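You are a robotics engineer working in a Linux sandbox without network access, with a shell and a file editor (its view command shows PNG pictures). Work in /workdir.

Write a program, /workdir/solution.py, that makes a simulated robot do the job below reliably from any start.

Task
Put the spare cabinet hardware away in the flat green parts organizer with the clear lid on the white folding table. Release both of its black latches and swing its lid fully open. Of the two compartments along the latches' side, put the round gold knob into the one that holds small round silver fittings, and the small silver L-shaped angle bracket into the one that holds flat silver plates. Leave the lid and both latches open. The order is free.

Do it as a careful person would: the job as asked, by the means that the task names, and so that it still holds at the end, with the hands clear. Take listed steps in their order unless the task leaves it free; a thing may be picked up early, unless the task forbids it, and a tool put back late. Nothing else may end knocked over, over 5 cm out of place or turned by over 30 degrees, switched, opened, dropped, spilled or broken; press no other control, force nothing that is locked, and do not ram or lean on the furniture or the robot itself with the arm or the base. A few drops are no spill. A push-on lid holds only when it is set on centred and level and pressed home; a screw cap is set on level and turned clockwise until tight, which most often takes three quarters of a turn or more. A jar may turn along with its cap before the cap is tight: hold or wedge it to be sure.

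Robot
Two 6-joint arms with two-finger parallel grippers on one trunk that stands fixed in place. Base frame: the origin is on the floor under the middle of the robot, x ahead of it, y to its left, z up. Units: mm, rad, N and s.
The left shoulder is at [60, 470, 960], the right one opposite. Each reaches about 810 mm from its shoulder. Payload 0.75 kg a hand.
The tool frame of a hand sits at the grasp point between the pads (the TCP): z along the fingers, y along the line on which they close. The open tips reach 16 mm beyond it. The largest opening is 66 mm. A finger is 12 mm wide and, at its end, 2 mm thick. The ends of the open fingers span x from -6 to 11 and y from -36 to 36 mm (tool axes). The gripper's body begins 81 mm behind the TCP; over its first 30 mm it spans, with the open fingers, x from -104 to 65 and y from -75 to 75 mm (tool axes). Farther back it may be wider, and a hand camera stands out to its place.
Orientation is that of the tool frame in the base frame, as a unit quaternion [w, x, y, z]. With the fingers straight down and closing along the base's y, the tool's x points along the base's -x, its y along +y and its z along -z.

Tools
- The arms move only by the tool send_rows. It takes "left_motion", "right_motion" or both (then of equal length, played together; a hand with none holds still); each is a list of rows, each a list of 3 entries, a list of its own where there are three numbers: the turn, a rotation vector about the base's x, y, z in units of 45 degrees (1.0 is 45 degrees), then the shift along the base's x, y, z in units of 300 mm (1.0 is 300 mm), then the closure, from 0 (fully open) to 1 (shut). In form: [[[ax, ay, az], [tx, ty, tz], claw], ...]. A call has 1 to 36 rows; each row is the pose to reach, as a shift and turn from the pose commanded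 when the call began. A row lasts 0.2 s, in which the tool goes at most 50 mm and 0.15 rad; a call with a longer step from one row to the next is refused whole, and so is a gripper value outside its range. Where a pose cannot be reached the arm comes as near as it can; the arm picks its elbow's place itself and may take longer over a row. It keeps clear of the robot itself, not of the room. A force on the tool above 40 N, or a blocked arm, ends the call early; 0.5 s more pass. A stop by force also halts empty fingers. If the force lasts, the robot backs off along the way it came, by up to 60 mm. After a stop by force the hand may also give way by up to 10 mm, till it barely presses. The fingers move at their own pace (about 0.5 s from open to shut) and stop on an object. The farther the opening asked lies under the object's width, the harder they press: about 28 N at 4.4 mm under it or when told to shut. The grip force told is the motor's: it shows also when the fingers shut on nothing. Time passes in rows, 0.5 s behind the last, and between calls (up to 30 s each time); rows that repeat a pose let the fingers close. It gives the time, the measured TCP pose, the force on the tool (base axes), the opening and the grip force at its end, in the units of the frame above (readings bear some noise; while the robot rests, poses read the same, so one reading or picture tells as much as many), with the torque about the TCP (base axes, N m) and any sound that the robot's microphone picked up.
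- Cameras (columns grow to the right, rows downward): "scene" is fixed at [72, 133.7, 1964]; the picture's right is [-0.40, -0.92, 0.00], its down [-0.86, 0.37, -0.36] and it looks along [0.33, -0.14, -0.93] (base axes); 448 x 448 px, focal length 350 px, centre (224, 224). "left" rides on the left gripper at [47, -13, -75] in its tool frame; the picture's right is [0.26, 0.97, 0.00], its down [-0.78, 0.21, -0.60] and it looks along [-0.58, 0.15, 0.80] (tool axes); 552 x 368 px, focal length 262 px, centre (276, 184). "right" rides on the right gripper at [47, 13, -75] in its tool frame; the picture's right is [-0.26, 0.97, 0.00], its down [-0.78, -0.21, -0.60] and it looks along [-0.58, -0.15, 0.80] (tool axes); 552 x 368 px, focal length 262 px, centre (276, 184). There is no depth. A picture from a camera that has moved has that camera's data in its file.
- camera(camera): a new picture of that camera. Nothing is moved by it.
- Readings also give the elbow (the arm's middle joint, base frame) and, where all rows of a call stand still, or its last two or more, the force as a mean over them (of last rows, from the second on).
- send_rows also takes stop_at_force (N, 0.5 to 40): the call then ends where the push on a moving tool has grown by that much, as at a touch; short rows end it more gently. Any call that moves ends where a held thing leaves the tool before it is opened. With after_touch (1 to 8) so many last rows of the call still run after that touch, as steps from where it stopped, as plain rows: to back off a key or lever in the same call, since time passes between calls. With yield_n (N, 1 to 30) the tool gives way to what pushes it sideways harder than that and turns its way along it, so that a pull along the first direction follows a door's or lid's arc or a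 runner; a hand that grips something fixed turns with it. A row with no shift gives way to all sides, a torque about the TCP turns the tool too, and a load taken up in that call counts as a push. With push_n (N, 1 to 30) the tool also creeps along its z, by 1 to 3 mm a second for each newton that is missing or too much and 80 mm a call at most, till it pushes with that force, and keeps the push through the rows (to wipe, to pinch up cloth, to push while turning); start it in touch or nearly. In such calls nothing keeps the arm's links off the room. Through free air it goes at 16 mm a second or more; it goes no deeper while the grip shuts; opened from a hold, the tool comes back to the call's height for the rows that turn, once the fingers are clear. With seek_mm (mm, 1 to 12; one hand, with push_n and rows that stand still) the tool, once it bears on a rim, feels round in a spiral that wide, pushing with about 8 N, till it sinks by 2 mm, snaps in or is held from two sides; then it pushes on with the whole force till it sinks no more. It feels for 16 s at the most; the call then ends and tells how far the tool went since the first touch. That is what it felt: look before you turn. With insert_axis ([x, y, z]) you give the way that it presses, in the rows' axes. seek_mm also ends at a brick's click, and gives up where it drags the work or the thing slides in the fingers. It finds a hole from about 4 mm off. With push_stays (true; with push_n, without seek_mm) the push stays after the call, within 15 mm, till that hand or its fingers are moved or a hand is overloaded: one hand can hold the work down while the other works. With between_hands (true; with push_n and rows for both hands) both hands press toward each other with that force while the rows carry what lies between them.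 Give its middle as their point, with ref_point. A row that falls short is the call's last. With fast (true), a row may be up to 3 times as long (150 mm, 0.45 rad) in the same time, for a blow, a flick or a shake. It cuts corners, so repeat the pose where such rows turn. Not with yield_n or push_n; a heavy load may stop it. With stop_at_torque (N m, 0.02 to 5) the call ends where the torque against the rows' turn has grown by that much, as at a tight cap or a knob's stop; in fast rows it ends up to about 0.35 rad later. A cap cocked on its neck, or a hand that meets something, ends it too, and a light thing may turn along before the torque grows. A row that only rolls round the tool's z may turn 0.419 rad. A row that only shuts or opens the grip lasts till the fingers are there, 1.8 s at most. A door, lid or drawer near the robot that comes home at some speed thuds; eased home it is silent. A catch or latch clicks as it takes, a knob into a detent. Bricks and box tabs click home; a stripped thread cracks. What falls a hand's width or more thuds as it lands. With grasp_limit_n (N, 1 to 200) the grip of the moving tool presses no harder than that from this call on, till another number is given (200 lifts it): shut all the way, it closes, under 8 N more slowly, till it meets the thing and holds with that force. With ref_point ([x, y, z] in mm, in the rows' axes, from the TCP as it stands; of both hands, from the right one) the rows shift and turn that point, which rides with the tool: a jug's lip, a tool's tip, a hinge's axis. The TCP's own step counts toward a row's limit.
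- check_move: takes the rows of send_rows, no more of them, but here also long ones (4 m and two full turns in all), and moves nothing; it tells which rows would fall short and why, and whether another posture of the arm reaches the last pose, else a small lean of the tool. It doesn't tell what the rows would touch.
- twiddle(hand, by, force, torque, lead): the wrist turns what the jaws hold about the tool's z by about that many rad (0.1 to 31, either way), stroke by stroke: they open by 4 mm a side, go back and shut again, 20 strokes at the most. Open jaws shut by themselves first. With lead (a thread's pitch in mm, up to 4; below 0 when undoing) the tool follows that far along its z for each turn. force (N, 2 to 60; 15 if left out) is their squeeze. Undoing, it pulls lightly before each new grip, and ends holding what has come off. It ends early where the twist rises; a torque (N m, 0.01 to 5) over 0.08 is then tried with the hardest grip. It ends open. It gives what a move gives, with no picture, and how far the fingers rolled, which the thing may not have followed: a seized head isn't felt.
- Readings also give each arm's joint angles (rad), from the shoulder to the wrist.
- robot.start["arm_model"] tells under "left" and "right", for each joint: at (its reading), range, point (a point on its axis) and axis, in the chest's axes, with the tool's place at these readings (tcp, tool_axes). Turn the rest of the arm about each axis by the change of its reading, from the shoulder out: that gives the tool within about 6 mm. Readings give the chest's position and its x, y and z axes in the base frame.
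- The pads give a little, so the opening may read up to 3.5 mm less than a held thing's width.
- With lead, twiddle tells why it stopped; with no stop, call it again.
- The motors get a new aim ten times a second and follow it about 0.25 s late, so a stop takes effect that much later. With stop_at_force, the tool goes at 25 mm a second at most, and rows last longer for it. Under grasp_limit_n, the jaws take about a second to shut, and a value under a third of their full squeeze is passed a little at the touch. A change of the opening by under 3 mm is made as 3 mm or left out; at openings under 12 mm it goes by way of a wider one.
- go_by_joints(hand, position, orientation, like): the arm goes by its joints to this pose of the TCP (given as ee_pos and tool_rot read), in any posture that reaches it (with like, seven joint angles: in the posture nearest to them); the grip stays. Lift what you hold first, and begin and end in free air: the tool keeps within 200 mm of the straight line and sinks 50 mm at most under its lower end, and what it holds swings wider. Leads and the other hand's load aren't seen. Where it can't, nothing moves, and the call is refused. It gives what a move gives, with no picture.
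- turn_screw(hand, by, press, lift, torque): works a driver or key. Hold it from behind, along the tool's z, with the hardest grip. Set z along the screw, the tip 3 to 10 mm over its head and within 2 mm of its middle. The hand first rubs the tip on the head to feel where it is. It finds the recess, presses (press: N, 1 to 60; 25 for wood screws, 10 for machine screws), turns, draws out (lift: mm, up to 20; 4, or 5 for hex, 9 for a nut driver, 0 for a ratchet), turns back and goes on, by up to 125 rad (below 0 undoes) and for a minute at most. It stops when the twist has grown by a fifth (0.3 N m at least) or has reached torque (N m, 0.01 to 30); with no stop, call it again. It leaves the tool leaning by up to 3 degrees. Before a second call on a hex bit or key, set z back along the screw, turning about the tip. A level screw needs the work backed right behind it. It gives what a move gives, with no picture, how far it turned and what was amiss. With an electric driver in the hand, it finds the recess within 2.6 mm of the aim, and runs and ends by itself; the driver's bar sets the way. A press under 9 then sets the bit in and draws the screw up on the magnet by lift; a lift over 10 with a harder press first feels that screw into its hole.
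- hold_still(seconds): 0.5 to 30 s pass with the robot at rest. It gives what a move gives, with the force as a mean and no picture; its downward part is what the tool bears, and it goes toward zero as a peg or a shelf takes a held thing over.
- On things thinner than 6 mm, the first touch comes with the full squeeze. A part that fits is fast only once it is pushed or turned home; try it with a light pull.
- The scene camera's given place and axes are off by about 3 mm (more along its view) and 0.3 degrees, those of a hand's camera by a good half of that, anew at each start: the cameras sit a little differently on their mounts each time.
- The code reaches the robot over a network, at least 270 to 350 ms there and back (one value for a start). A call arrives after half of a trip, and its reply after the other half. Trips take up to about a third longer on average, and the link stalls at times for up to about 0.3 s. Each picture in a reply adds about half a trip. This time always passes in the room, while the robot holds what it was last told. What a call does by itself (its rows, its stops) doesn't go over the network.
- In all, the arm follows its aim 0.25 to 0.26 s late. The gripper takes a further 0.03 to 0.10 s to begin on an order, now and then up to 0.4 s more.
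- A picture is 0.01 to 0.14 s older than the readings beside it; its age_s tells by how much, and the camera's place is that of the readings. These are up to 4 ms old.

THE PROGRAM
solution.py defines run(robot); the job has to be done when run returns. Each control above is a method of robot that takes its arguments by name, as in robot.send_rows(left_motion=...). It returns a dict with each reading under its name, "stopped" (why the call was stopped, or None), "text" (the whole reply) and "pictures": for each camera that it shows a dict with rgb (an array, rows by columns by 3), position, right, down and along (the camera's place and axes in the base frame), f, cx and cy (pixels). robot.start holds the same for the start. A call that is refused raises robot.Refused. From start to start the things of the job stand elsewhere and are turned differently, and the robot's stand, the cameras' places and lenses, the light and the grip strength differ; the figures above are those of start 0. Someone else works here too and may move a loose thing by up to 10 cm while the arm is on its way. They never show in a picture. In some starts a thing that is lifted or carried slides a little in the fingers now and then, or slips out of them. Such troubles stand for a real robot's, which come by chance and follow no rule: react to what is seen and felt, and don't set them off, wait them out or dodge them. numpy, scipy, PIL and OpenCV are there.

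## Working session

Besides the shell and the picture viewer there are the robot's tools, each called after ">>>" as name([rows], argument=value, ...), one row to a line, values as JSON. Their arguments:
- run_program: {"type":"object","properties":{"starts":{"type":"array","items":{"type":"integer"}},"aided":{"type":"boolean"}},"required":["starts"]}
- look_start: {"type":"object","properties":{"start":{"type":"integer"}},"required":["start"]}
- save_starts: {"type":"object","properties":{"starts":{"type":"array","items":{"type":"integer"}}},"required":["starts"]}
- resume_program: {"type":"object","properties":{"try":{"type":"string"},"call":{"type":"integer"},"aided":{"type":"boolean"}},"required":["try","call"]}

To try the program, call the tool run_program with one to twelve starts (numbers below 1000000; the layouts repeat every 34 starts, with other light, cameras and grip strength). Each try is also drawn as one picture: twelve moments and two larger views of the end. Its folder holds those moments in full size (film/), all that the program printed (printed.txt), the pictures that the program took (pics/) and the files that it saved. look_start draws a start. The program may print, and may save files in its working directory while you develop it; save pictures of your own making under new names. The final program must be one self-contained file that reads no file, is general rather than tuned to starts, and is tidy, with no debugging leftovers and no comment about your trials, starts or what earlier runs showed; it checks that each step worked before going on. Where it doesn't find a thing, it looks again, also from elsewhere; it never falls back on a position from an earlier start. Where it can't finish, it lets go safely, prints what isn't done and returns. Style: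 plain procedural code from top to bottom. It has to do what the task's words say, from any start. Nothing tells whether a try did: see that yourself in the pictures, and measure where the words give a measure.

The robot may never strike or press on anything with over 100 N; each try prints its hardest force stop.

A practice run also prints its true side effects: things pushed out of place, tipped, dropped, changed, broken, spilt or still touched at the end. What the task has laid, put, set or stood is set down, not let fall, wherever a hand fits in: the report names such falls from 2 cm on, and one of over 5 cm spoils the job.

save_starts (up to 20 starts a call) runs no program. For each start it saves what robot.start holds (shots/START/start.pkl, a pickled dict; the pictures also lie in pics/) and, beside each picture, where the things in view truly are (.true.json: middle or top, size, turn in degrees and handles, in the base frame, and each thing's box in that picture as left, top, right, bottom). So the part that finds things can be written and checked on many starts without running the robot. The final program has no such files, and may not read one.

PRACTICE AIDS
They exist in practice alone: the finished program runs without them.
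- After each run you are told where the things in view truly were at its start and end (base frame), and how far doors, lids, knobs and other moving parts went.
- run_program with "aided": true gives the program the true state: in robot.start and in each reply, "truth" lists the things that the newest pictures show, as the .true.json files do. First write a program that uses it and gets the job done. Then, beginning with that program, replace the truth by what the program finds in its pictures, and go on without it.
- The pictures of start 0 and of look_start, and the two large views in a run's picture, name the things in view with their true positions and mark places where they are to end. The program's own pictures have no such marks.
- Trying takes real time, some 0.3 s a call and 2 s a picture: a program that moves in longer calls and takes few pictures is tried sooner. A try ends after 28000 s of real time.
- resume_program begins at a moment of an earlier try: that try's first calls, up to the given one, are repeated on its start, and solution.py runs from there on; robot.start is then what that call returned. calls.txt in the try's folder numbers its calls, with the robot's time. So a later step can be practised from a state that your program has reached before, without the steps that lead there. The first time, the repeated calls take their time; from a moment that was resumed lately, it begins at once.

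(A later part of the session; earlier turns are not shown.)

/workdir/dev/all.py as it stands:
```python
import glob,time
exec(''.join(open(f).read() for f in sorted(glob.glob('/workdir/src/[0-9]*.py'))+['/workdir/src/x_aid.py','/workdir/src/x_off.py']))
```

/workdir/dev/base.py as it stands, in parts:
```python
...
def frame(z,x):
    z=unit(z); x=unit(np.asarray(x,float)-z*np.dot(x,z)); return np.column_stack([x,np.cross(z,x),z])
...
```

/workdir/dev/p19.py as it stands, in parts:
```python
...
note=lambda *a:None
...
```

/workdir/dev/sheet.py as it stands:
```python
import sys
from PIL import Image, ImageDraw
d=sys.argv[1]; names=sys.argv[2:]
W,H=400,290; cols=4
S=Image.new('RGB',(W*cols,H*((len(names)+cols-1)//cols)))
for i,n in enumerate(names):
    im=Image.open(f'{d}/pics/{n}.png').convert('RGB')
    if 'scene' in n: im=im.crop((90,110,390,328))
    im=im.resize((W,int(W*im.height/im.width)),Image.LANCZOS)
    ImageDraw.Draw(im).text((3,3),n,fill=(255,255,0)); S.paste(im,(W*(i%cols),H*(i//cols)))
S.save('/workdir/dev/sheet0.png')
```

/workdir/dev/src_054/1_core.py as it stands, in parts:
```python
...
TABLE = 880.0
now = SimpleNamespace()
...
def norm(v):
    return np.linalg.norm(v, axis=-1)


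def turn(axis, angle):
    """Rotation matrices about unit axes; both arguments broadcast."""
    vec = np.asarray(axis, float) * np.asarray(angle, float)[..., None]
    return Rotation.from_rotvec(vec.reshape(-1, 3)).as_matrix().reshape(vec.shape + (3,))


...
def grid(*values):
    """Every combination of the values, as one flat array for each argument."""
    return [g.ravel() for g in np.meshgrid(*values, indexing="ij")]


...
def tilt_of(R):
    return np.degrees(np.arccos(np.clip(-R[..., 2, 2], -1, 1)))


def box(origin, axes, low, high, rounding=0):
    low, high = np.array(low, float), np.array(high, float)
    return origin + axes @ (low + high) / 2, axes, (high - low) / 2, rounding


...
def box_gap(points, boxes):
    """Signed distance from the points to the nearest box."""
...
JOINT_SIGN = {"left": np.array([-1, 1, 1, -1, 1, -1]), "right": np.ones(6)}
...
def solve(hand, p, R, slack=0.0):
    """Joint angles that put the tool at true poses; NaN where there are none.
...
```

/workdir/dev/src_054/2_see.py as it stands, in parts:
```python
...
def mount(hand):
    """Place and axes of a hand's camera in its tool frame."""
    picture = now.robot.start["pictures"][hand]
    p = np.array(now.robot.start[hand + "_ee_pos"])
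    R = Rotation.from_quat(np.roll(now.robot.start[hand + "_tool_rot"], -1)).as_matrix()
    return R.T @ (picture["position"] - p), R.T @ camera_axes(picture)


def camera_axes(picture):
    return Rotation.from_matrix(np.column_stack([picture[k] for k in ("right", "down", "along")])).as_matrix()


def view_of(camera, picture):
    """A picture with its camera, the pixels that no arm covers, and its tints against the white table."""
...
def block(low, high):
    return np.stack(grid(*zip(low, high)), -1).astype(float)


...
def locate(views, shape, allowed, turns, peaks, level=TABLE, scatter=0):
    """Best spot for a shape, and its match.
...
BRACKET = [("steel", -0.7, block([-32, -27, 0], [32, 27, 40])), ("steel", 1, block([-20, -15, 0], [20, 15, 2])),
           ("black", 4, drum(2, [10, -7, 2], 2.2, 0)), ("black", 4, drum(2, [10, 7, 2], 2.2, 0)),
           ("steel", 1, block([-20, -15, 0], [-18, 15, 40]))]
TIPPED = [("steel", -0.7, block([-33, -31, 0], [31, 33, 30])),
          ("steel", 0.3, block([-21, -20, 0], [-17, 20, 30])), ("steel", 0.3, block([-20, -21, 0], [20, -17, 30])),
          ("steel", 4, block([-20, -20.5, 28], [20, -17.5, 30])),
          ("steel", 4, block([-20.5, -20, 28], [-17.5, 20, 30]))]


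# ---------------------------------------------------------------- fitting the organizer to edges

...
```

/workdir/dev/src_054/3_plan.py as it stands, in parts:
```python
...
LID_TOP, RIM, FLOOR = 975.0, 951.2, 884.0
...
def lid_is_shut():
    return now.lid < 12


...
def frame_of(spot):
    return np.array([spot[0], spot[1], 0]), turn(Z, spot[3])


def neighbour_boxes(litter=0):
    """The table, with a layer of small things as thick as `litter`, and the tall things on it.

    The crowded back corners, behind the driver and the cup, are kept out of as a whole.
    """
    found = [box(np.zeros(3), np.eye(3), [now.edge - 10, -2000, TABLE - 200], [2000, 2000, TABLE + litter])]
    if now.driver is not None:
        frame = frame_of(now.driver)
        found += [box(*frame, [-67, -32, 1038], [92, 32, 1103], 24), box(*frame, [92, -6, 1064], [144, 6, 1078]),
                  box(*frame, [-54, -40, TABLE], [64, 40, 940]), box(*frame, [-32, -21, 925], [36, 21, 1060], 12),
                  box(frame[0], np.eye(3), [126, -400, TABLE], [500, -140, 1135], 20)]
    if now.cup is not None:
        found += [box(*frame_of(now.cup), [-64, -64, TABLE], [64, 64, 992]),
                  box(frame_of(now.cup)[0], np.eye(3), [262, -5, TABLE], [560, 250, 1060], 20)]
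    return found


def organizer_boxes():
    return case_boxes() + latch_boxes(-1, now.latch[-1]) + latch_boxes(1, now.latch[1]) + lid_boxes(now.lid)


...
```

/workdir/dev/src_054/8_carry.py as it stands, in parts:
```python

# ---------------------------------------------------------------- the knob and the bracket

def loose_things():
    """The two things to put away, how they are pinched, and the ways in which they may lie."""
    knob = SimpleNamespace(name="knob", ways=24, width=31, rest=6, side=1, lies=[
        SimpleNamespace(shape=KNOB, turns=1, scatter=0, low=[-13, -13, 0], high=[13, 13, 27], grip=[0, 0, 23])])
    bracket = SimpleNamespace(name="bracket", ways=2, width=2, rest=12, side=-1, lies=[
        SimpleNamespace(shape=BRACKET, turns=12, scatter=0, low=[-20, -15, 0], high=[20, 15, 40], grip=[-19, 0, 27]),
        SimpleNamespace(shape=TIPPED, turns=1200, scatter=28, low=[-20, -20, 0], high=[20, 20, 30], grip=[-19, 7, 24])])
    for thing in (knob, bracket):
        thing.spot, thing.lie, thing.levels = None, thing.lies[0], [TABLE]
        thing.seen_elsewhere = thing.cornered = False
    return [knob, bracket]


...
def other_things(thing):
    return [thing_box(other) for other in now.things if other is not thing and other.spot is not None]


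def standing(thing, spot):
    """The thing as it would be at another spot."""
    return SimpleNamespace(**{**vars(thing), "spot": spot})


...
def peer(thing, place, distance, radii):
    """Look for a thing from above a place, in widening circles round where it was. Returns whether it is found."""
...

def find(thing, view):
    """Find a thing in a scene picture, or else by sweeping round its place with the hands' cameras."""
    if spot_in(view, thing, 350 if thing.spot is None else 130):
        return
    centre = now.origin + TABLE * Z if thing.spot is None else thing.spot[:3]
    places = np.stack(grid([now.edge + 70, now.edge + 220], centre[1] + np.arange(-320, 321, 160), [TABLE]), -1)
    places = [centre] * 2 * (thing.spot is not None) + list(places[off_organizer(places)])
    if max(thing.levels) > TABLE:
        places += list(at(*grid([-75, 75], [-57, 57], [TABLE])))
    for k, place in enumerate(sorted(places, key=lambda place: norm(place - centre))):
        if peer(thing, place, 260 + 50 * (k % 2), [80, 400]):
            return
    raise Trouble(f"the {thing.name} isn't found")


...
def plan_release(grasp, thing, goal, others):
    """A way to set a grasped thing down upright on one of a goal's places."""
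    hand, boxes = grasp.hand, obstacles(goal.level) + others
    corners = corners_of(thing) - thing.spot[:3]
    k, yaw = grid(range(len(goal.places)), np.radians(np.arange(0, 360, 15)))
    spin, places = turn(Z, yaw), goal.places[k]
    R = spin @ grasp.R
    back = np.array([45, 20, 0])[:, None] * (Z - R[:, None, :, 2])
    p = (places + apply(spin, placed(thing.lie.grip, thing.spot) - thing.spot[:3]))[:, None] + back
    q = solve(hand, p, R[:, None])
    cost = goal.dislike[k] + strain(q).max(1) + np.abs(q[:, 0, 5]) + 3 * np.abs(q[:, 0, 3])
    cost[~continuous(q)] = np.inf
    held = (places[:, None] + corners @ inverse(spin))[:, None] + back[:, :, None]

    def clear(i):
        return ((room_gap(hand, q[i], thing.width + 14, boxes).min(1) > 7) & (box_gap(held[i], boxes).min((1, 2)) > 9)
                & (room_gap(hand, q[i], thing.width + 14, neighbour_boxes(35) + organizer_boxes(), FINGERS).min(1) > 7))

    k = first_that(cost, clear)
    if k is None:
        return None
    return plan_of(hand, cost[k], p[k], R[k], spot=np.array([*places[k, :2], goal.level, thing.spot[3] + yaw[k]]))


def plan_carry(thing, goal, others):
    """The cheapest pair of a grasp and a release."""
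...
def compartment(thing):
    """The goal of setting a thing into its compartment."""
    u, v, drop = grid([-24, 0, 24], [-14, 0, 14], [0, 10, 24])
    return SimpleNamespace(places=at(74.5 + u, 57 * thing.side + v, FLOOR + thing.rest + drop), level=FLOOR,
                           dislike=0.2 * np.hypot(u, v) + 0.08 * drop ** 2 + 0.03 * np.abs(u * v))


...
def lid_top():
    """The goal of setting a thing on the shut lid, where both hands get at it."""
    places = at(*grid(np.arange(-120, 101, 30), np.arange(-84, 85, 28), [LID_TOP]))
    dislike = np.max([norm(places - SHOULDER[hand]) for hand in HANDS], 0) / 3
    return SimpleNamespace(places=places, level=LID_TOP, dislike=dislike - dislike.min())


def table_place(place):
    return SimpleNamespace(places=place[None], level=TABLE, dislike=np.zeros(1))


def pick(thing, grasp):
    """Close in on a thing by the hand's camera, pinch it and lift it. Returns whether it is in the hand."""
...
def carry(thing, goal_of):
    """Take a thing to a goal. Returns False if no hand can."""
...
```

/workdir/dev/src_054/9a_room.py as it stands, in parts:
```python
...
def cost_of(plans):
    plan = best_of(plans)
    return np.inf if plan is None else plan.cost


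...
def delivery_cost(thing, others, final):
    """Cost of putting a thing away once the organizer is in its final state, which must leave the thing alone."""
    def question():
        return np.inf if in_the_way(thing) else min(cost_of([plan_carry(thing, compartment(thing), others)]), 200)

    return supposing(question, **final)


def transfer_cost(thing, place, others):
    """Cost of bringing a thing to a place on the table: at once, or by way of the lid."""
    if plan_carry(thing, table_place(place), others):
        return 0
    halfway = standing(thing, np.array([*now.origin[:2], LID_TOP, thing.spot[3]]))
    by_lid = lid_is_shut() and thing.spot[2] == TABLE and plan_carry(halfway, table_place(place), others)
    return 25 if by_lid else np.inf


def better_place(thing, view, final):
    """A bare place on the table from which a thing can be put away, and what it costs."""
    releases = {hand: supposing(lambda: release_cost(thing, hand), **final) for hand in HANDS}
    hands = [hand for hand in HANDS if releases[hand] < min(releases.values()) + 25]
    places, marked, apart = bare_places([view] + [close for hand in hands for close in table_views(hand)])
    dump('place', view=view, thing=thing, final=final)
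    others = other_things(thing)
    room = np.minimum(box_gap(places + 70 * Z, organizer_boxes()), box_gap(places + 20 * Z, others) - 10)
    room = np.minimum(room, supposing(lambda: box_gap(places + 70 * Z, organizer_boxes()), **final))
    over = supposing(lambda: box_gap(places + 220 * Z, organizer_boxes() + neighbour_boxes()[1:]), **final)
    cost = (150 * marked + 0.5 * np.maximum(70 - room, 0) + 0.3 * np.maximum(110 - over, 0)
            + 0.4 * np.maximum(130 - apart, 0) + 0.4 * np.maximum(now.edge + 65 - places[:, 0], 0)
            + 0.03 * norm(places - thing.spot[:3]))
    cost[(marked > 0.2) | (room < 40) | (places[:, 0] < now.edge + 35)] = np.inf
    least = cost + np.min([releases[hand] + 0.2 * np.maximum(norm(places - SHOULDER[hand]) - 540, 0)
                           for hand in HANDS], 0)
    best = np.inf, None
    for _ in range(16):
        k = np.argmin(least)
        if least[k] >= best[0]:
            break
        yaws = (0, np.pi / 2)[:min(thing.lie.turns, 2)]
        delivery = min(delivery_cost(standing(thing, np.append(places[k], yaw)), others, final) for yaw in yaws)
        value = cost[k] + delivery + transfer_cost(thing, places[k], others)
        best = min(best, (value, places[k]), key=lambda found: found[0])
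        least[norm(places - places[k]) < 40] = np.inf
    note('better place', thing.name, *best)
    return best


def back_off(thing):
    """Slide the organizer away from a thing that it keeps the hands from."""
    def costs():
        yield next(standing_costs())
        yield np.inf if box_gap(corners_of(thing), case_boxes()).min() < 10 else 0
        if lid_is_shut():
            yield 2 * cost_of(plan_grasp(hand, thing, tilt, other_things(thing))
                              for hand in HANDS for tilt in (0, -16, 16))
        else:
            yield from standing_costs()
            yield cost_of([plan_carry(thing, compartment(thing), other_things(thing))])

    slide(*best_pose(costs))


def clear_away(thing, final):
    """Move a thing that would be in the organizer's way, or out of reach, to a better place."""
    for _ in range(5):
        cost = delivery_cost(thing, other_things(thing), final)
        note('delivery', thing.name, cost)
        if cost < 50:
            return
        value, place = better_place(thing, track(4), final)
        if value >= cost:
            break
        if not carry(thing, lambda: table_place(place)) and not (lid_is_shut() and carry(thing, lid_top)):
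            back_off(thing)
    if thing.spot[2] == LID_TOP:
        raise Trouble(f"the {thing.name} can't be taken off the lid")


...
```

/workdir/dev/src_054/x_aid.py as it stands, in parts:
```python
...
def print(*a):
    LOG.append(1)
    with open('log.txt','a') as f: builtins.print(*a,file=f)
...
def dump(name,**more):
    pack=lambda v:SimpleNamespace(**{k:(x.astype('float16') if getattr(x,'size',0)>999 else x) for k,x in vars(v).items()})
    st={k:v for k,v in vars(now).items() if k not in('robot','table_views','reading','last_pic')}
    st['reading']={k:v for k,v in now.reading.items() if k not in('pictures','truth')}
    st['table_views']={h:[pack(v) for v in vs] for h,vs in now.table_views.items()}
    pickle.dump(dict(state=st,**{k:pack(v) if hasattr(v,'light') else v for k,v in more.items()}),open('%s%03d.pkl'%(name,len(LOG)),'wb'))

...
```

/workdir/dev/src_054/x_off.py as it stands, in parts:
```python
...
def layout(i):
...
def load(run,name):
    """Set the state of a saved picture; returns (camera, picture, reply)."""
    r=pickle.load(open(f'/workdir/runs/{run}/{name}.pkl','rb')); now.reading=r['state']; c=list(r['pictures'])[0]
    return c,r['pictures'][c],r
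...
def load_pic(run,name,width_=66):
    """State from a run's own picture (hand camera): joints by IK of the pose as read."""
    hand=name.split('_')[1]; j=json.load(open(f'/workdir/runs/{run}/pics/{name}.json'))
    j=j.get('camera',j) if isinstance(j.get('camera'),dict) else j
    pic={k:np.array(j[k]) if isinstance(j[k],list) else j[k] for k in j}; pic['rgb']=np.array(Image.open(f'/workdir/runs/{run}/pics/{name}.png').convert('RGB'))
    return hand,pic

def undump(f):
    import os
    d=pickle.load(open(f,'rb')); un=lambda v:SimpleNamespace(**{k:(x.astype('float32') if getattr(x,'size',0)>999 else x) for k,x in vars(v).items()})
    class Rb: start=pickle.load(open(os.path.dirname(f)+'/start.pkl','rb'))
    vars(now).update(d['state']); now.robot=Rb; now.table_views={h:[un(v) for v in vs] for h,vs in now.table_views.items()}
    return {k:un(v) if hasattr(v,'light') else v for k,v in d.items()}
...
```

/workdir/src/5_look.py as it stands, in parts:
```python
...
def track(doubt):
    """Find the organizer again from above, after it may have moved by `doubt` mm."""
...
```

```bash
cd /workdir; python - <<'E'
p='src/3_plan.py'; s=open(p).read()
s=s.replace('''    The crowded back corners, behind the driver and the cup, are kept out of as a whole.
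''','''    The crowded back corners, behind the driver and the cup, and the pile of packs there are kept out of as a whole.
''')
s=s.replace('''        found += [box(*frame_of(now.cup), [-64, -64, TABLE], [64, 64, 992]),
                  box(frame_of(now.cup)[0], np.eye(3), [262, -5, TABLE], [560, 250, 1060], 20)]
''','''        frame = frame_of(now.cup)
        found += [box(*frame, [-64, -64, TABLE], [64, 64, 992]),
                  box(frame[0], np.eye(3), [262, -5, TABLE], [560, 250, 1060], 20),
                  box(frame[0], np.eye(3), [65, -132, TABLE - 10], [305, -35, 933], 10)]
''')
open(p,'w').write(s)

p='src/8_carry.py'; s=open(p).read()
s=s.replace('''def loose_things():''','''YAWS = np.radians(np.arange(0, 360, 15))


def loose_things():''')
s=s.replace('''# ---------------------------------------------------------------- the knob and the bracket

YAWS''','''# ---------------------------------------------------------------- the knob and the bracket

YAWS''')
s=s.replace("thing.seen_elsewhere = thing.cornered = False","thing.seen_elsewhere = thing.cornered = thing.parked = False")
s=s.replace('''def find(thing, view):
    """Find a thing in a scene picture, or else by sweeping round its place with the hands' cameras."""
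''','''def overhung(thing):
    """Whether a latch or the lid may hide a thing where it was seen last."""
    if thing.spot is None or thing.levels != [TABLE]:
        return False
    return box_gap(np.linspace(thing.spot[:3], thing.spot[:3] + 90 * Z, 5), organizer_boxes()).min() < 25


def find(thing, view):
    """Find a thing in a scene picture, or else by sweeping round its place with the hands' cameras."""
''')
s=s.replace('''        if peer(thing, place, 260 + 50 * (k % 2), [80, 400]):
''','''        if peer(thing, place, 260 + 50 * (k % 2), [80, 400]) or k == 1 and overhung(thing):
''')
s=s.replace('''    """A way to set a grasped thing down upright on one of a goal's places."""''','''    """A way to set a grasped thing down as it lay. A goal gives places, and a dislike for each place and yaw."""''')
s=s.replace('''    k, yaw = grid(range(len(goal.places)), np.radians(np.arange(0, 360, 15)))
    spin, places = turn(Z, yaw), goal.places[k]
''','''    k, yaw = grid(range(len(goal.places)), YAWS)
    spin, places = turn(Z, yaw - thing.spot[3]), goal.places[k]
''')
s=s.replace("cost = goal.dislike[k] + strain","cost = (goal.dislike + 0 * YAWS).ravel() + strain")
s=s.replace("spot=np.array([*places[k, :2], goal.level, thing.spot[3] + yaw[k]]))","spot=np.array([*places[k, :2], goal.level, yaw[k]]))")
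s=s.replace("dislike=0.2 * np.hypot(u, v) + 0.08 * drop ** 2 + 0.03 * np.abs(u * v))","dislike=(0.2 * np.hypot(u, v) + 0.08 * drop ** 2 + 0.03 * np.abs(u * v))[:, None])")
s=s.replace("dislike=dislike - dislike.min())","dislike=dislike[:, None] - dislike.min())")
s=s.replace('''def table_place(place):
    return SimpleNamespace(places=place[None], level=TABLE, dislike=np.zeros(1))


''','')
open(p,'w').write(s)

p='src/9a_room.py'; s=open(p).read()
a=s.index("def transfer_cost"); b=s.index("def better_place")
s=s[:a]+'''def parking(thing, place, others, final):
    """The goal of setting a thing on a place on the table, turned so that it can be put away from there."""
    yaws = YAWS[::3 if thing.lie.turns > 1 else len(YAWS)]
    costs = [min(delivery_cost(standing(thing, np.append(place, yaw)), others, final), 1000) for yaw in yaws]
    return SimpleNamespace(places=place[None], level=TABLE,
                           dislike=np.interp(YAWS, yaws, costs, period=2 * np.pi)[None])


def transfer_cost(thing, goal, others):
    """Cost of bringing a thing to a goal on the table: at once, or by way of the lid."""
    cost = cost_of([plan_carry(thing, goal, others)])
    if np.isinf(cost) and lid_is_shut() and thing.spot[2] == TABLE:
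        halfway = standing(thing, np.array([*now.origin[:2], LID_TOP, thing.spot[3]]))
        cost = 25 + cost_of([plan_carry(halfway, goal, others)])
    return cost


'''+s[b:]
s=s.replace('''"""A bare place on the table from which a thing can be put away, and what it costs."""''','''"""The cost of putting a thing away by way of the best bare place on the table, and that goal."""''')
a=s.index("        yaws = (0, np.pi / 2)"); b=s.index("        least[norm(places")
s=s[:a]+'''        goal = parking(thing, places[k], others, final)
        if cost[k] + goal.dislike.min() < best[0]:
            best = min(best, (cost[k] + transfer_cost(thing, goal, others), goal), key=lambda found: found[0])
'''+s[b:]
s=s.replace("    note('better place', thing.name, *best)\n","    note('better place', thing.name, best[0], best[1] and best[1].places[0], best[1] and best[1].dislike[0, ::3])\n")
a=s.index("        if cost < 50:"); b=s.index("            back_off(thing)\n    if thing.spot[2] == LID_TOP")
s=s[:a]+'''        if cost < (200 if thing.parked else 50):
            return
        value, goal = better_place(thing, track(4), final)
        if value >= cost:
            break
        thing.parked = carry(thing, lambda: goal)
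        if not thing.parked and not (lid_is_shut() and carry(thing, lid_top)):
'''+s[b:]
open(p,'w').write(s)
E
sed -n 205,300p src/9a_room.py; ls runs/*/place*.pkl | wc -l; ls dev/p1[6-9].py; cat dev/p19.py
```

```text
def best_pose(costs):
    """The pose near its home at which some costs, and that of sliding the organizer there, are least."""
    def total(origin, axes, bound):
        shift, yaw = offset_to(origin, axes)
        value = 12 * (origin is not now.origin) + 0.12 * norm(shift) + 0.4 * abs(yaw)

        def add_up(value=value):
            for cost in costs():
                value += cost
                if value >= bound:
                    break
            return value

        return value if value >= bound else supposing(add_up, origin=origin, axes=axes)

    best = total(now.origin, now.axes, np.inf), now.origin, now.axes
    rounds = [(grid([0, 22, 38, 56], np.arange(0, 360, 45), [0, -14, 14, -28, 28]), now.home),
              (grid([40, 68], np.arange(0, 360, 45), [-42, 42, -56, 56]), now.home),
              (grid([0, 9], np.arange(0, 360, 60), [0, -6, 6]), None)]
    for moves, centre in rounds:
        origin, axes = centre or best[1:]
        for distance, heading, yaw in sorted(zip(*moves), key=lambda move: abs(move[2])):
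            if distance or not heading:
                trial = origin + distance * turn(Z, np.radians(heading)) @ axes[:, 0], turn(Z, np.radians(yaw)) @ axes
                best = min(best, (total(*trial, best[0]), *trial), key=lambda found: found[0])
    note('best pose', best[0], (best[1] - now.home[0]) @ now.home[1], np.degrees(rotvec(best[2] @ now.home[1].T)[2]))
    return best[1:]


def table_views(hand):
    """Close views of the table on a hand's own side; they are taken once."""
    if hand not in now.table_views:
        now.table_views[hand] = []
        take_turn(hand)
        for x in (120, 250):
            goal = plan_view(hand, np.array([now.edge + x, SHOULDER[hand][1], TABLE]), 380,
                             extra=lambda R: 60 * np.abs(apply(R, mount(hand)[1][:, 0])[:, 0]))
            if goal is not None:
                travel(hand, goal, 0)
                now.table_views[hand].append(look(hand))
    return now.table_views[hand]


def bare_places(views):
    """Places on the table, how far from bare it looks round each, and how far away large unknown things are."""
    x, y = np.meshgrid(np.arange(now.edge - 20, now.edge + 480, 3.0), np.arange(-900, 900, 3.0))
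    points = np.stack([x, y, 0 * x + TABLE], -1)
    known = grown(organizer_boxes() + neighbour_boxes()[1:], 20)
    disc = cv2.getStructuringElement(cv2.MORPH_ELLIPSE, (19, 19))
    marked, large = np.full(x.shape, np.nan), np.zeros(x.shape, np.uint8)
    for view in views:
        pixels = project(view, points)
        unhidden = np.isinf(ray_depths(view, pixels.reshape(-1, 2), known).min(-1)).reshape(x.shape)
        seen = in_sight(view, points) & unhidden
        light, coloured = sample(view.light, pixels), 1 - sample(tint(view, "white"), pixels)
        rough = np.abs(cv2.GaussianBlur(light, (0, 0), 0.7) - cv2.GaussianBlur(light, (0, 0), 4))
        marked = np.where(seen, np.fmax(marked, np.maximum(coloured, np.clip(rough / 0.06 - 0.5, 0, 1))), marked)
        large |= cv2.morphologyEx(np.uint8(seen & (coloured > 0.9) & (x > now.edge + 30)), cv2.MORPH_OPEN, disc)
    marked = cv2.filter2D(np.nan_to_num(marked, nan=1), -1, disc / disc.sum())
    apart = 3 * cv2.distanceTransform(1 - large, cv2.DIST_L2, 3)
    return points[::5, ::5].reshape(-1, 3), marked[::5, ::5].ravel(), apart[::5, ::5].ravel()


def delivery_cost(thing, others, final):
    """Cost of putting a thing away once the organizer is in its final state, which must leave the thing alone."""
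    def question():
        return np.inf if in_the_way(thing) else min(cost_of([plan_carry(thing, compartment(thing), others)]), 200)

    return supposing(question, **final)


def parking(thing, place, others, final):
    """The goal of setting a thing on a place on the table, turned so that it can be put away from there."""
    yaws = YAWS[::3 if thing.lie.turns > 1 else len(YAWS)]
    costs = [min(delivery_cost(standing(thing, np.append(place, yaw)), others, final), 1000) for yaw in yaws]
    return SimpleNamespace(places=place[None], level=TABLE,
                           dislike=np.interp(YAWS, yaws, costs, period=2 * np.pi)[None])


def transfer_cost(thing, goal, others):
    """Cost of bringing a thing to a goal on the table: at once, or by way of the lid."""
    cost = cost_of([plan_carry(thing, goal, others)])
    if np.isinf(cost) and lid_is_shut() and thing.spot[2] == TABLE:
        halfway = standing(thing, np.array([*now.origin[:2], LID_TOP, thing.spot[3]]))
        cost = 25 + cost_of([plan_carry(halfway, goal, others)])
    return cost


def better_place(thing, view, final):
    """The cost of putting a thing away by way of the best bare place on the table, and that goal."""
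    releases = {hand: supposing(lambda: release_cost(thing, hand), **final) for hand in HANDS}
    hands = [hand for hand in HANDS if releases[hand] < min(releases.values()) + 25]
    places, marked, apart = bare_places([view] + [close for hand in hands for close in table_views(hand)])
    dump('place', view=view, thing=thing, final=final)
    others = other_things(thing)
196
dev/p16.py
dev/p17.py
dev/p18.py
dev/p19.py
exec(open('/workdir/dev/all.py').read())
note=lambda *a:None
import sys,re
for f in sorted(glob.glob('/workdir/runs/0[45]*/log.txt')):
    L=open(f).read().split('\n'); out=[l.split('better place ')[1] for l in L if 'better place' in l]
    if out:
        d=undump(sorted(glob.glob(f.replace('log.txt','place*.pkl')))[0]) if glob.glob(f.replace('log.txt','place*.pkl')) else None
        st=int(f.split('start')[1].split('/')[0])
        res=[]
        for o in out:
            m=re.match(r'(\w+) (\S+) \[(.*)\]',o)
            if m and d and now.cup is not None: p=np.array(m[3].split(),float); res.append('%s %.0f (%d,%d)'%(m[1][0],float(m[2]),*(p[:2]-now.cup[:2])))
            else: res.append(o[:14])
        print(f.split('/')[-2][:3],st%34,'edge',now.edge,*res,sep=' | ')
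```

```bash
cd /workdir; export OMP_NUM_THREADS=1; cat > dev/p20.py <<'E'
exec(open('/workdir/dev/all.py').read())
import sys,re
note=lambda *a:None
seen={}
for f in sorted(glob.glob('/workdir/runs/0[45]*/place*.pkl'),reverse=True):
    st=int(f.split('start')[1].split('/')[0])
    d=undump(f)
    if not d['final']: continue
    key=(st%34,d['thing'].name,f.split('/')[-2]); 
    first=[k for k in seen if k[:2]==key[:2]]
    if not first or first[0]==key: seen[key]=f
for n,key in enumerate(sorted(seen)):
    if n%2!=int(sys.argv[1]): continue
    d=undump(seen[key]); th=d['thing']; t=time.process_time()
    for x in now.things+[th]:
        fresh=[y for y in loose_things() if y.name==x.name][0]
        for k,v in vars(fresh).items(): vars(x).setdefault(k,v)
        x.lies=fresh.lies; x.lie=fresh.lies[int(bool(x.lie.scatter))]
    now.things=[th if x.name==th.name else x for x in now.things]
    take_turn=lambda h:None; travel=lambda *a:None; plan_view=lambda *a,**k:None
    cost=delivery_cost(th,other_things(th),d['final'])
    v,g=better_place(th,d['view'],d['final']); out=''
    if g:
        pl=plan_carry(th,g,other_things(th))
        out='(%d,%d)'%tuple(g.places[0,:2]-now.cup[:2])+' '+str(np.round(g.dislike[0,::3]).astype(int).tolist() if th.name=='bracket' else round(g.dislike[0,0]))+(' %s tilt %.0f yaw %.0f'%(pl.hand,tilt_of(pl.grasp.R),np.degrees(pl.release.spot[3])) if pl else ' via lid')
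    print(key[0],key[1][0],key[2],'now %.0f -> %.0f'%(cost,v),out,'cpu %.0f'%(time.process_time()-t),flush=True)
E
(python dev/p20.py 0 > dev/a0.txt 2>&1 & python dev/p20.py 1 > dev/a1.txt 2>&1; wait); sort -n dev/a0.txt dev/a1.txt
```

```text
1 b 042_start1 now 200 -> 60 (168,58) [16, 6, 15, 9, 14, 9, 14, 4] via lid cpu 25
3 b 052_start1091 now 200 -> 24 (-15,-193) [11, 12, 19, 16, 21, 40, 27, 16] left tilt 8 yaw 0 cpu 4
3 k 043_start37 now 57 -> 56 (36,-207) 26 left tilt 16 yaw 45 cpu 13
5 k 048_start39 now 200 -> 20 (164,32) 8 left tilt 8 yaw 90 cpu 2
11 b 042_start11 now inf -> 58 (212,79) [19, 16, 69, 34, 200, 31, 24, 16] left tilt 24 yaw 315 cpu 28
11 k 042_start11 now 200 -> 26 (137,34) 14 left tilt 0 yaw 165 cpu 4
13 k 043_start47 now inf -> 44 (-43,-353) 24 left tilt 8 yaw 60 cpu 11
14 b 043_start82 now 200 -> 25 (5,-212) [6, 25, 13, 19, 12, 3, 7, 7] left tilt 8 yaw 0 cpu 3
14 k 043_start82 now inf -> 27 (140,28) 4 left tilt 0 yaw 90 cpu 6
16 b 054_start2056 now 200 -> 65 (142,64) [32, 85, 200, 102, 26, 31, 34, 46] left tilt 20 yaw 195 cpu 10
16 k 052_start1036 now 200 -> 64 (158,54) 11 via lid cpu 15
17 b 041_start17 now 84 -> 26 (-25,-197) [7, 5, 9, 28, 16, 4, 5, 9] left tilt 0 yaw 45 cpu 3
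17 k 042_start17 now inf -> 16 (155,27) 7 left tilt 0 yaw 15 cpu 3
21 b 054_start2061 now 200 -> 42 (137,29) [200, 39, 200, 33, 21, 27, 200, 24] left tilt 24 yaw 180 cpu 9
21 k 054_start2061 now 200 -> 15 (-12,-210) 7 left tilt 8 yaw 75 cpu 3
24 b 048_start58 now 200 -> 27 (170,44) [16, 16, 18, 15, 19, 9, 15, 15] left tilt 8 yaw 225 cpu 4
24 k 048_start58 now 200 -> 104 (35,-900) 7 via lid cpu 12
26 b 052_start1046 now inf -> 42 (117,61) [33, 22, 15, 4, 12, 7, 5, 4] left tilt 0 yaw 315 cpu 17
26 k 052_start1046 now 200 -> 24 (147,46) 12 left tilt 0 yaw 120 cpu 3
28 b 043_start28 now inf -> 76 (124,-188) [17, 200, 200, 42, 20, 200, 200, 24] left tilt 8 yaw 0 cpu 22
28 k 043_start28 now inf -> 82 (94,-203) 42 left tilt 0 yaw 45 cpu 5
30 b 043_start30 now 200 -> 26 (165,18) [22, 16, 27, 24, 15, 5, 17, 12] left tilt 8 yaw 225 cpu 16
31 b 043_start31 now 200 -> 26 (-13,-183) [25, 20, 21, 15, 22, 27, 18, 21] left tilt 0 yaw 135 cpu 4
31 k 043_start31 now inf -> 62 (167,57) 8 via lid cpu 11
32 b 043_start32 now 200 -> 57 (177,30) [10, 10, 14, 13, 25, 13, 13, 11] via lid cpu 10
```

```bash
cd /workdir; ls runs/053_start2061/pics | grep png | awk -F_ '$1>=160' | tr '\n' ' '; cat runs/053_start2061/printed.txt | head; ls runs/*/spot*.pkl | wc -l; ls -t dev/v*.py | head -3; cat dev/v30.py
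```

```text
160_left.png 164_left.png 185_left.png 187_scene.png 189_left.png 192_left.png 196_scene.png 198_left.png 200_left.png 202_left.png 205_left.png 209_left.png 212_left.png 216_left.png 229_scene.png 231_left.png 233_left.png 236_left.png 245_scene.png 246_scene.png 248_left.png 260_scene.png 269_scene.png 271_left.png 273_left.png 294_scene.png 300_scene.png 301_scene.png 303_left.png 305_left.png 309_left.png 315_left.png 327_left.png 329_left.png 332_scene.png 334_left.png 336_left.png 338_left.png 342_left.png 354_scene.png 356_left.png 358_left.png 361_scene.png 363_left.png 365_left.png 367_left.png 371_left.png 378_scene.png 380_left.png 382_left.png 385_left.png 388_scene.png 390_left.png 392_left.png 394_left.png 398_left.png 407_scene.png 409_left.png 411_left.png 419_scene.png 421_left.png 423_left.png 426_left.png 429_scene.png 431_left.png 433_left.png 435_left.png 438_left.png 442_left.png 453_scene.png 455_left.png 457_left.png 461_left.png 472_scene.png 474_left.png 476_left.png 479_scene.png 481_left.png 483_left.png 485_left.png 488_left.png 492_left.png 503_scene.png 505_left.png 507_left.png 509_left.png 511_left.png 513_left.png 515_left.png 522_scene.png 524_left.png 526_left.png 528_left.png 530_left.png 532_left.png 535_scene.png 537_left.png 539_left.png 541_left.png 543_left.png 547_left.png 558_scene.png 560_left.png 562_left.png 564_left.png 566_left.png 568_left.png 570_scene.png 571_scene.png 572_scene.png 577_scene.png 586_scene.png 588_scene.png 589_scene.png Setback: the bracket can't be picked up.
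Setback: the bracket can't be picked up.
Setback: the bracket can't be picked up.
Setback: no hand can bring the bracket to its compartment.
Not done: the bracket isn't put away.
1094
dev/v30.py
dev/v22.py
dev/v21.py
exec(open('/workdir/dev/all.py').read())
note=lambda *a:None
from collections import Counter
C=Counter()
for f in sorted(glob.glob('/workdir/runs/0[45]*/latch*.pkl')):
    d=pickle.load(open(f,'rb'))
    if d['angle']<38: continue
    v=SimpleNamespace(**{k:(x.astype('float32') if getattr(x,'size',0)>99 else x) for k,x in d['view'].items()})
    now.origin,now.axes,now.latch,now.lid=d['origin'],d['axes'],d['latch'],0
    a=latch_angle(v,d['side'],55)
    C[(int(round(d['angle']/5)*5),a)]+=1
for k in sorted(C,key=lambda k:(k[0],k[1] or -1)): print(k,C[k])
```

```bash
cd /workdir; python dev/sheet.py runs/053_start2061 160_left 164_left 185_left 189_left 192_left 196_scene 198_left 200_left 202_left 205_left 209_left 212_left 303_left 305_left 309_left 315_left
```

```text
(no output)
```

View /workdir/dev/sheet0.png

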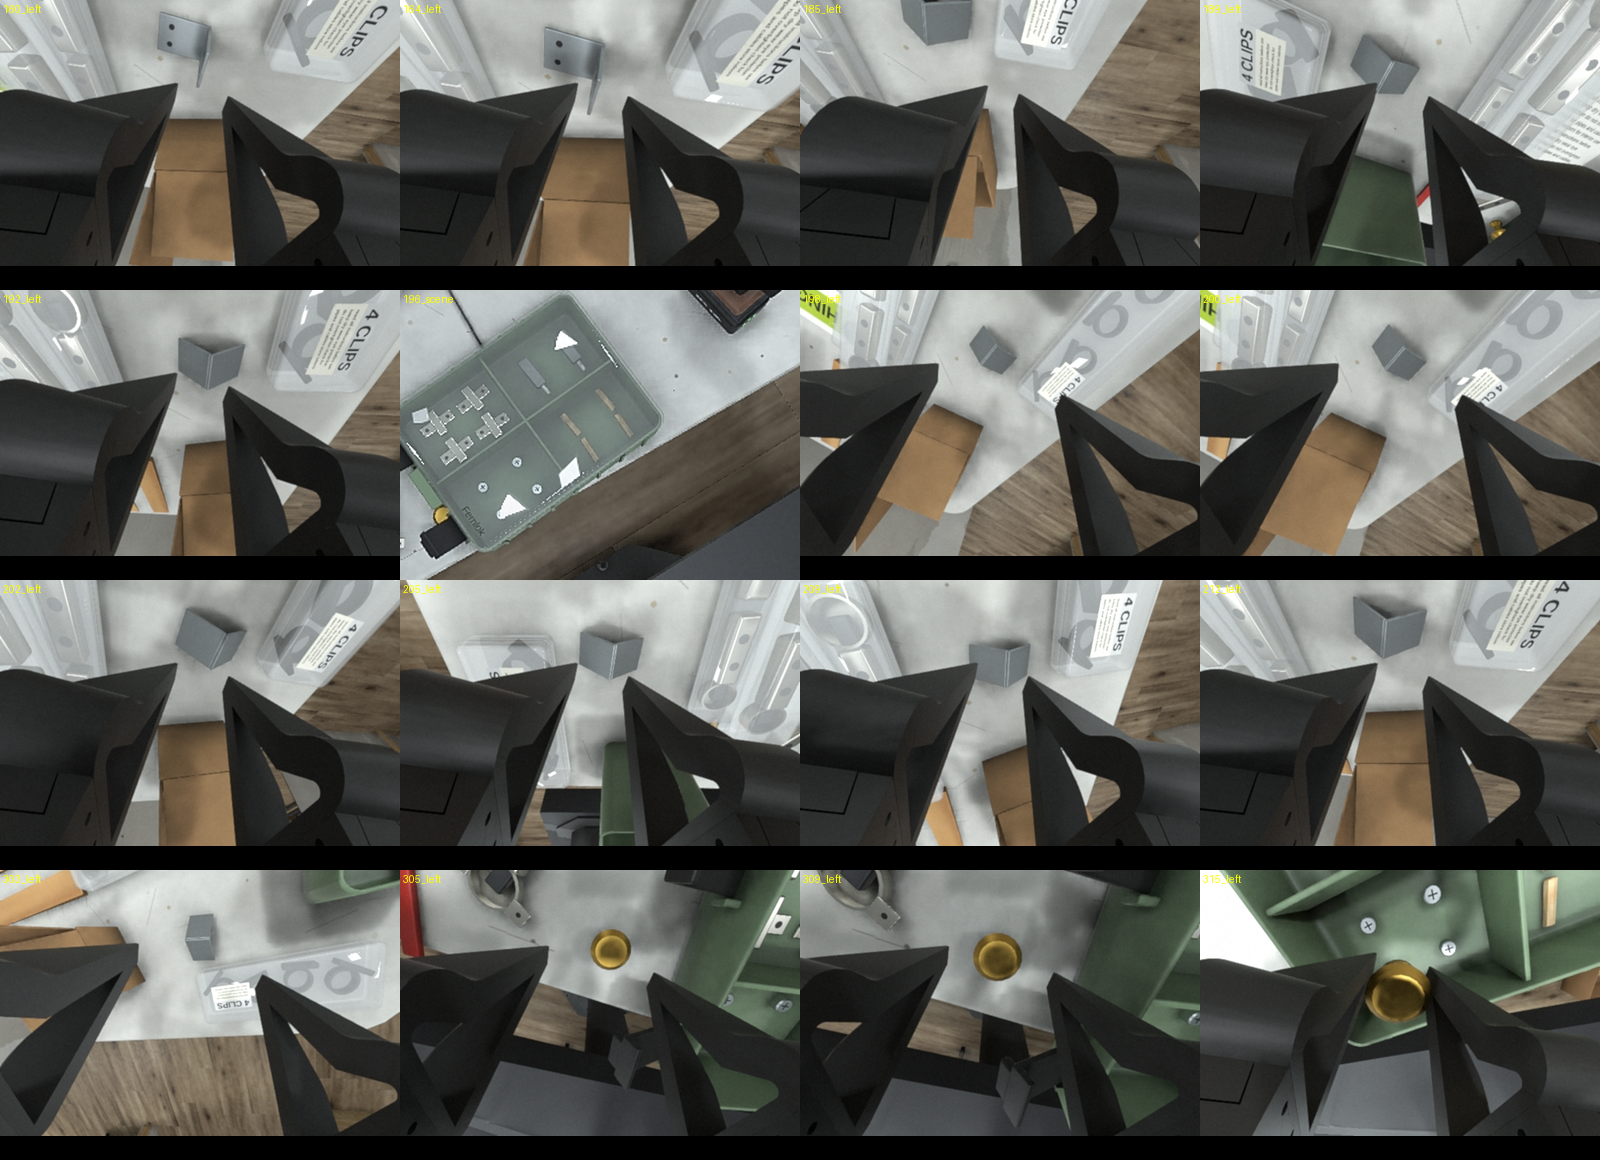

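```bash
cd /workdir; export OMP_NUM_THREADS=1; python - <<'E'
p='src/2_see.py'; s=open(p).read()
s=s.replace('''          ("steel", 4, block([-20.5, -20, 28], [-17.5, 20, 30]))]
''','''          ("steel", 4, block([-20.5, -20, 28], [-17.5, 20, 30]))]
TENT = [("steel", -0.7, block([-27, -38, 0], [27, 38, 32]))] + [
    ("steel", 1, np.vstack([block([-15, 0, 29], [15, 0, 27]), block([-15, y, 0], [15, y, 2])])) for y in (-28, 28)]
''')
open(p,'w').write(s)
E
cat > dev/v31.py <<'E'
exec(open('/workdir/dev/all.py').read())
note=lambda *a:None
def pic_view(run,name,w=27):
    hand,pic=load_pic(run,name)
    place,axes=mount(hand); R=camera_axes(pic)@axes.T; p=pic['position']-R@place
    now.reading=dict(now.robot.start); q=solve(hand,p,R,3)
    now.reading[hand+'_joint angles']=np.insert(q*JOINT_SIGN[hand],2,0); now.reading[hand+'_width']=w
    return view_of(hand,pic)
def scores(view,centre,radius,level=TABLE):
    allowed=lambda P:norm(P[...,:2]-centre[:2])<radius
    return [locate([view],sh,allowed,n,8,level,sc) for sh,n,sc in((BRACKET,12,0),(TENT,12,0))]
if __name__=='__main__':
    layout(21); c=now.cup[:3]+[160,35,0]
    for n in (160,164,185,189,192,198,200,202,205,209,212,216,231,233,236,248,303,334,336,338,342,356,358):
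        v=pic_view('053_start2061','%03d_left'%n,66 if n in(198,200,303) else 27)
        print(n,*['%s %.0f'%(np.round(s[:2]-now.cup[:2]).tolist()+[round(np.degrees(s[3])%360)],a) for s,a in scores(v,c,110)])
E
python dev/v31.py; cat > dev/v32.py <<'E'
exec(open('/workdir/dev/v31.py').read().split("if __name__")[0])
import sys
out=[]
for f in sorted(glob.glob('runs/*/spot*.pkl'))[int(sys.argv[1])::2]:
    d=pickle.load(open(f,'rb'))
    if not d['view']['close'] or not d['true']: continue
    v=SimpleNamespace(**{k:(x.astype('float32') if getattr(x,'size',0)>999 else x) for k,x in d['view'].items()})
    c=np.array(d['true']['centre']); lev=min((TABLE,FLOOR,LID_TOP),key=lambda z:abs(z-d['levels'][0]))
    s=scores(v,c,45,lev); out.append((s[0][1],s[1][1],c[2],lev,f))
pickle.dump(out,open('dev/tent%s.pkl'%sys.argv[1],'wb'))
E
(python dev/v32.py 0 & python dev/v32.py 1; wait); python - <<'E'
import pickle,numpy as np
o=pickle.load(open('dev/tent0.pkl','rb'))+pickle.load(open('dev/tent1.pkl','rb'))
print(len(o))
for r in sorted(o,key=lambda r:r[0]-r[1])[:45]: print('%.0f %.0f z %.0f lev %.0f'%r[:4],r[4][5:])
print(np.percentile([r[0]-r[1] for r in o if r[3]==880],[1,5,10,25,50,75]))
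E
```

```text
160 [178.0, 32.0, 266] 735 [167.0, 33.0, 341] 446
164 [177.0, 30.0, 266] 484 [187.0, 32.0, 280] 189
185 [167.0, 56.0, 99] 504 [159.0, 47.0, 176] 883
189 [156.0, 57.0, 74] 330 [160.0, 46.0, 176] 458
192 [168.0, 41.0, 260] 121 [161.0, 47.0, 356] 441
198 [164.0, 46.0, 263] 215 [160.0, 53.0, 0] 452
200 [164.0, 45.0, 266] 121 [160.0, 50.0, 356] 287
202 [168.0, 38.0, 256] 167 [164.0, 48.0, 358] 421
205 [156.0, 56.0, 77] 292 [161.0, 47.0, 176] 495
209 [166.0, 39.0, 261] 264 [163.0, 48.0, 357] 453
212 [168.0, 51.0, 94] 56 [161.0, 46.0, 176] 421
216 [173.0, 52.0, 109] 51 [160.0, 44.0, 175] 338
231 [163.0, 59.0, 259] 431 [161.0, 63.0, 352] 713
233 [160.0, 69.0, 73] 418 [163.0, 59.0, 171] 594
236 [168.0, 52.0, 253] 66 [163.0, 59.0, 351] 381
248 [166.0, 59.0, 258] 263 [162.0, 64.0, 353] 490
303 [162.0, 57.0, 257] 471 [160.0, 62.0, 352] 783
334 [162.0, 56.0, 259] 433 [160.0, 63.0, 353] 721
336 [162.0, 57.0, 257] 544 [160.0, 60.0, 351] 907
338 [174.0, 67.0, 101] 184 [163.0, 58.0, 171] 589
342 [176.0, 63.0, 103] 74 [163.0, 56.0, 170] 379
356 [170.0, 38.0, 100] 855 [167.0, 31.0, 186] 1175
358 [183.0, 42.0, 18] -87 [172.0, 28.0, 7] 95Traceback (most recent call last):
  File "/workdir/dev/v32.py", line 6, in <module>
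    if not d['view']['close'] or not d['true']: continue
           ~~~~~~~~~^^^^^^^^^
KeyError: 'close'
Traceback (most recent call last):
  File "/workdir/dev/v32.py", line 6, in <module>
    if not d['view']['close'] or not d['true']: continue
           ~~~~~~~~~^^^^^^^^^
KeyError: 'close'
Traceback (most recent call last):
  File "<stdin>", line 2, in <module>
FileNotFoundError: [Errno 2] No such file or directory: 'dev/tent0.pkl'
```

```bash
cd /workdir; export OMP_NUM_THREADS=1; sed -i "s/not d\['view'\]\['close'\]/d['view']['size'][0]==448/" dev/v32.py; (python dev/v32.py 0 & python dev/v32.py 1; wait); python - <<'E'
import pickle,numpy as np
o=pickle.load(open('dev/tent0.pkl','rb'))+pickle.load(open('dev/tent1.pkl','rb'))
print(len(o))
for r in sorted(o,key=lambda r:r[0]-r[1])[:50]: print('%.0f %.0f z %.0f lev %.0f'%r[:4],r[4][5:])
print(np.percentile([r[0]-r[1] for r in o if r[3]==880],[1,5,10,25,50,75]))
E
```

```text
640
-1000000 17 z 899 lev 880 042_start11/spot451.pkl
-1000000 3 z 899 lev 884 042_start11/spot234.pkl
-1000000 0 z 899 lev 884 042_start11/spot216.pkl
-1000000 0 z 899 lev 884 042_start11/spot217.pkl
-1000000 -1 z 899 lev 884 042_start11/spot402.pkl
-1000000 -1 z 899 lev 884 042_start11/spot403.pkl
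-1000000 -1 z 899 lev 884 042_start11/spot416.pkl
654 891 z 909 lev 884 052_start1023/spot155.pkl
289 434 z 910 lev 884 042_start10/spot137.pkl
164 257 z 909 lev 884 052_start1036/spot190.pkl
164 257 z 909 lev 884 052_start1036/spot191.pkl
-512 -431 z 899 lev 884 042_start11/spot238.pkl
-512 -431 z 899 lev 884 042_start11/spot239.pkl
404 483 z 886 lev 884 042_start17/spot189.pkl
-70 5 z 906 lev 884 048_start58/spot167.pkl
-70 5 z 906 lev 884 048_start58/spot168.pkl
-156 -118 z 899 lev 884 042_start11/spot303.pkl
368 406 z 900 lev 880 041_start17/spot030.pkl
193 230 z 910 lev 884 042_start25/spot108.pkl
-125 -91 z 899 lev 884 042_start11/spot231.pkl
-125 -91 z 899 lev 884 042_start11/spot232.pkl
385 415 z 900 lev 880 038_start17/spot029.pkl
-95 -65 z 910 lev 884 039_start24/spot151.pkl
-284 -256 z 899 lev 884 042_start11/spot334.pkl
-38 -9 z 899 lev 884 042_start11/spot286.pkl
-38 -9 z 899 lev 884 042_start11/spot287.pkl
-188 -160 z 899 lev 884 042_start11/spot425.pkl
-188 -160 z 899 lev 884 042_start11/spot424.pkl
-46 -20 z 899 lev 884 042_start11/spot349.pkl
-46 -20 z 899 lev 884 042_start11/spot348.pkl
-182 -160 z 899 lev 884 042_start11/spot342.pkl
371 392 z 900 lev 880 043_start28/spot053.pkl
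-183 -163 z 899 lev 884 042_start11/spot205.pkl
281 301 z 886 lev 884 042_start17/spot200.pkl
-16 0 z 899 lev 884 042_start11/spot364.pkl
-16 0 z 899 lev 884 042_start11/spot365.pkl
-39 -26 z 899 lev 884 042_start11/spot264.pkl
-39 -26 z 899 lev 884 042_start11/spot265.pkl
-313 -302 z 899 lev 880 042_start11/spot314.pkl
306 318 z 900 lev 880 052_start1023/spot016.pkl
306 318 z 900 lev 880 052_start1023/spot018.pkl
306 318 z 900 lev 880 052_start1023/spot017.pkl
80 91 z 906 lev 884 039_start25/spot092.pkl
-38 -28 z 899 lev 884 042_start11/spot146.pkl
-38 -28 z 899 lev 884 042_start11/spot145.pkl
-58 -49 z 899 lev 884 042_start11/spot453.pkl
149 159 z 909 lev 884 043_start47/spot158.pkl
149 159 z 909 lev 884 043_start47/spot157.pkl
48 57 z 900 lev 880 052_start1046/spot243.pkl
48 57 z 900 lev 880 052_start1046/spot242.pkl
[-1.15071595e+01 -2.12238195e-01  1.23619846e+01  1.23617279e+02
  2.06929891e+02  2.78268301e+02]
```

```bash
cd /workdir; export OMP_NUM_THREADS=1; cat > dev/v33.py <<'E'
exec(open('/workdir/dev/v31.py').read().split("if __name__")[0])
o=pickle.load(open('dev/tent0.pkl','rb'))+pickle.load(open('dev/tent1.pkl','rb'))
from collections import Counter
print(Counter((r[3],round(r[2])) for r in o))
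last=None
for r in sorted(o,key=lambda r:r[4]):
    if (r[3]==880 and r[2]<898) and last!=r[:2]:
        last=r[:2]
        d=pickle.load(open(r[4],'rb')); v=SimpleNamespace(**{k:(x.astype('float32') if getattr(x,'size',0)>999 else x) for k,x in d['view'].items()})
        c=np.array(d['true']['centre'])
        t=locate([v],TIPPED,lambda P:norm(P[...,:2]-c[:2])<45,1200,8,TABLE,28)
        print('%.0f %.0f z %.0f lev %.0f'%r[:4],r[4][5:],'tipped %.0f'%t[1])
layout(21); c=now.cup[:3]+[160,35,0]
for n in (160,164,185,189,192,198,200,202,205,303):
    v=pic_view('053_start2061','%03d_left'%n,66 if n in(198,200,303) else 27); t0=time.time()
    print(n,'%.0f'%locate([v],TIPPED,lambda P:norm(P[...,:2]-c[:2])<110,1200,8,TABLE,28)[1],'%.1f s'%(time.time()-t0))
E
python dev/v33.py
```

```text
Counter({(880.0, 900): 355, (884.0, 899): 145, (880.0, 895): 28, (884.0, 906): 19, (884.0, 909): 17, (884.0, 907): 14, (884.0, 886): 14, (880.0, 899): 13, (884.0, 904): 8, (975.0, 61): 8, (884.0, 910): 7, (884.0, 914): 4, (884.0, 908): 4, (880.0, 886): 3, (975.0, 994): 1})
-157 -154 z 895 lev 880 040_start20/spot067.pkl tipped 463
-200 -453 z 895 lev 880 040_start20/spot068.pkl tipped 411
-1000000 -1000000 z 895 lev 880 040_start20/spot069.pkl tipped -1000000
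-2 -14 z 895 lev 880 040_start20/spot073.pkl tipped 78
-178 -538 z 895 lev 880 040_start20/spot074.pkl tipped 402
-1000000 -1000000 z 895 lev 880 040_start20/spot075.pkl tipped -1000000
-58 -56 z 895 lev 880 040_start25/spot080.pkl tipped 435
-213 -338 z 895 lev 880 040_start25/spot081.pkl tipped 247
24 5 z 895 lev 880 040_start25/spot082.pkl tipped 104
-1000000 -1000000 z 895 lev 880 040_start25/spot083.pkl tipped -1000000
-2 -172 z 895 lev 880 040_start25/spot086.pkl tipped 370
-382 -471 z 895 lev 880 040_start25/spot087.pkl tipped 465
-1000000 -1000000 z 895 lev 880 040_start25/spot089.pkl tipped -1000000
-122 -362 z 895 lev 880 041_start25/spot112.pkl tipped 700
140 69 z 895 lev 880 041_start25/spot116.pkl tipped 425
188 158 z 895 lev 880 041_start25/spot118.pkl tipped 358
-21 -322 z 886 lev 880 042_start17/spot154.pkl tipped 108
-135 -450 z 886 lev 880 042_start17/spot156.pkl tipped -72
160 470 1.7 s
164 289 1.9 s
185 501 2.0 s
189 170 1.2 s
192 175 2.6 s
198 145 1.7 s
200 0 1.4 s
202 169 1.7 s
205 169 2.2 s
303 306 1.7 s
```

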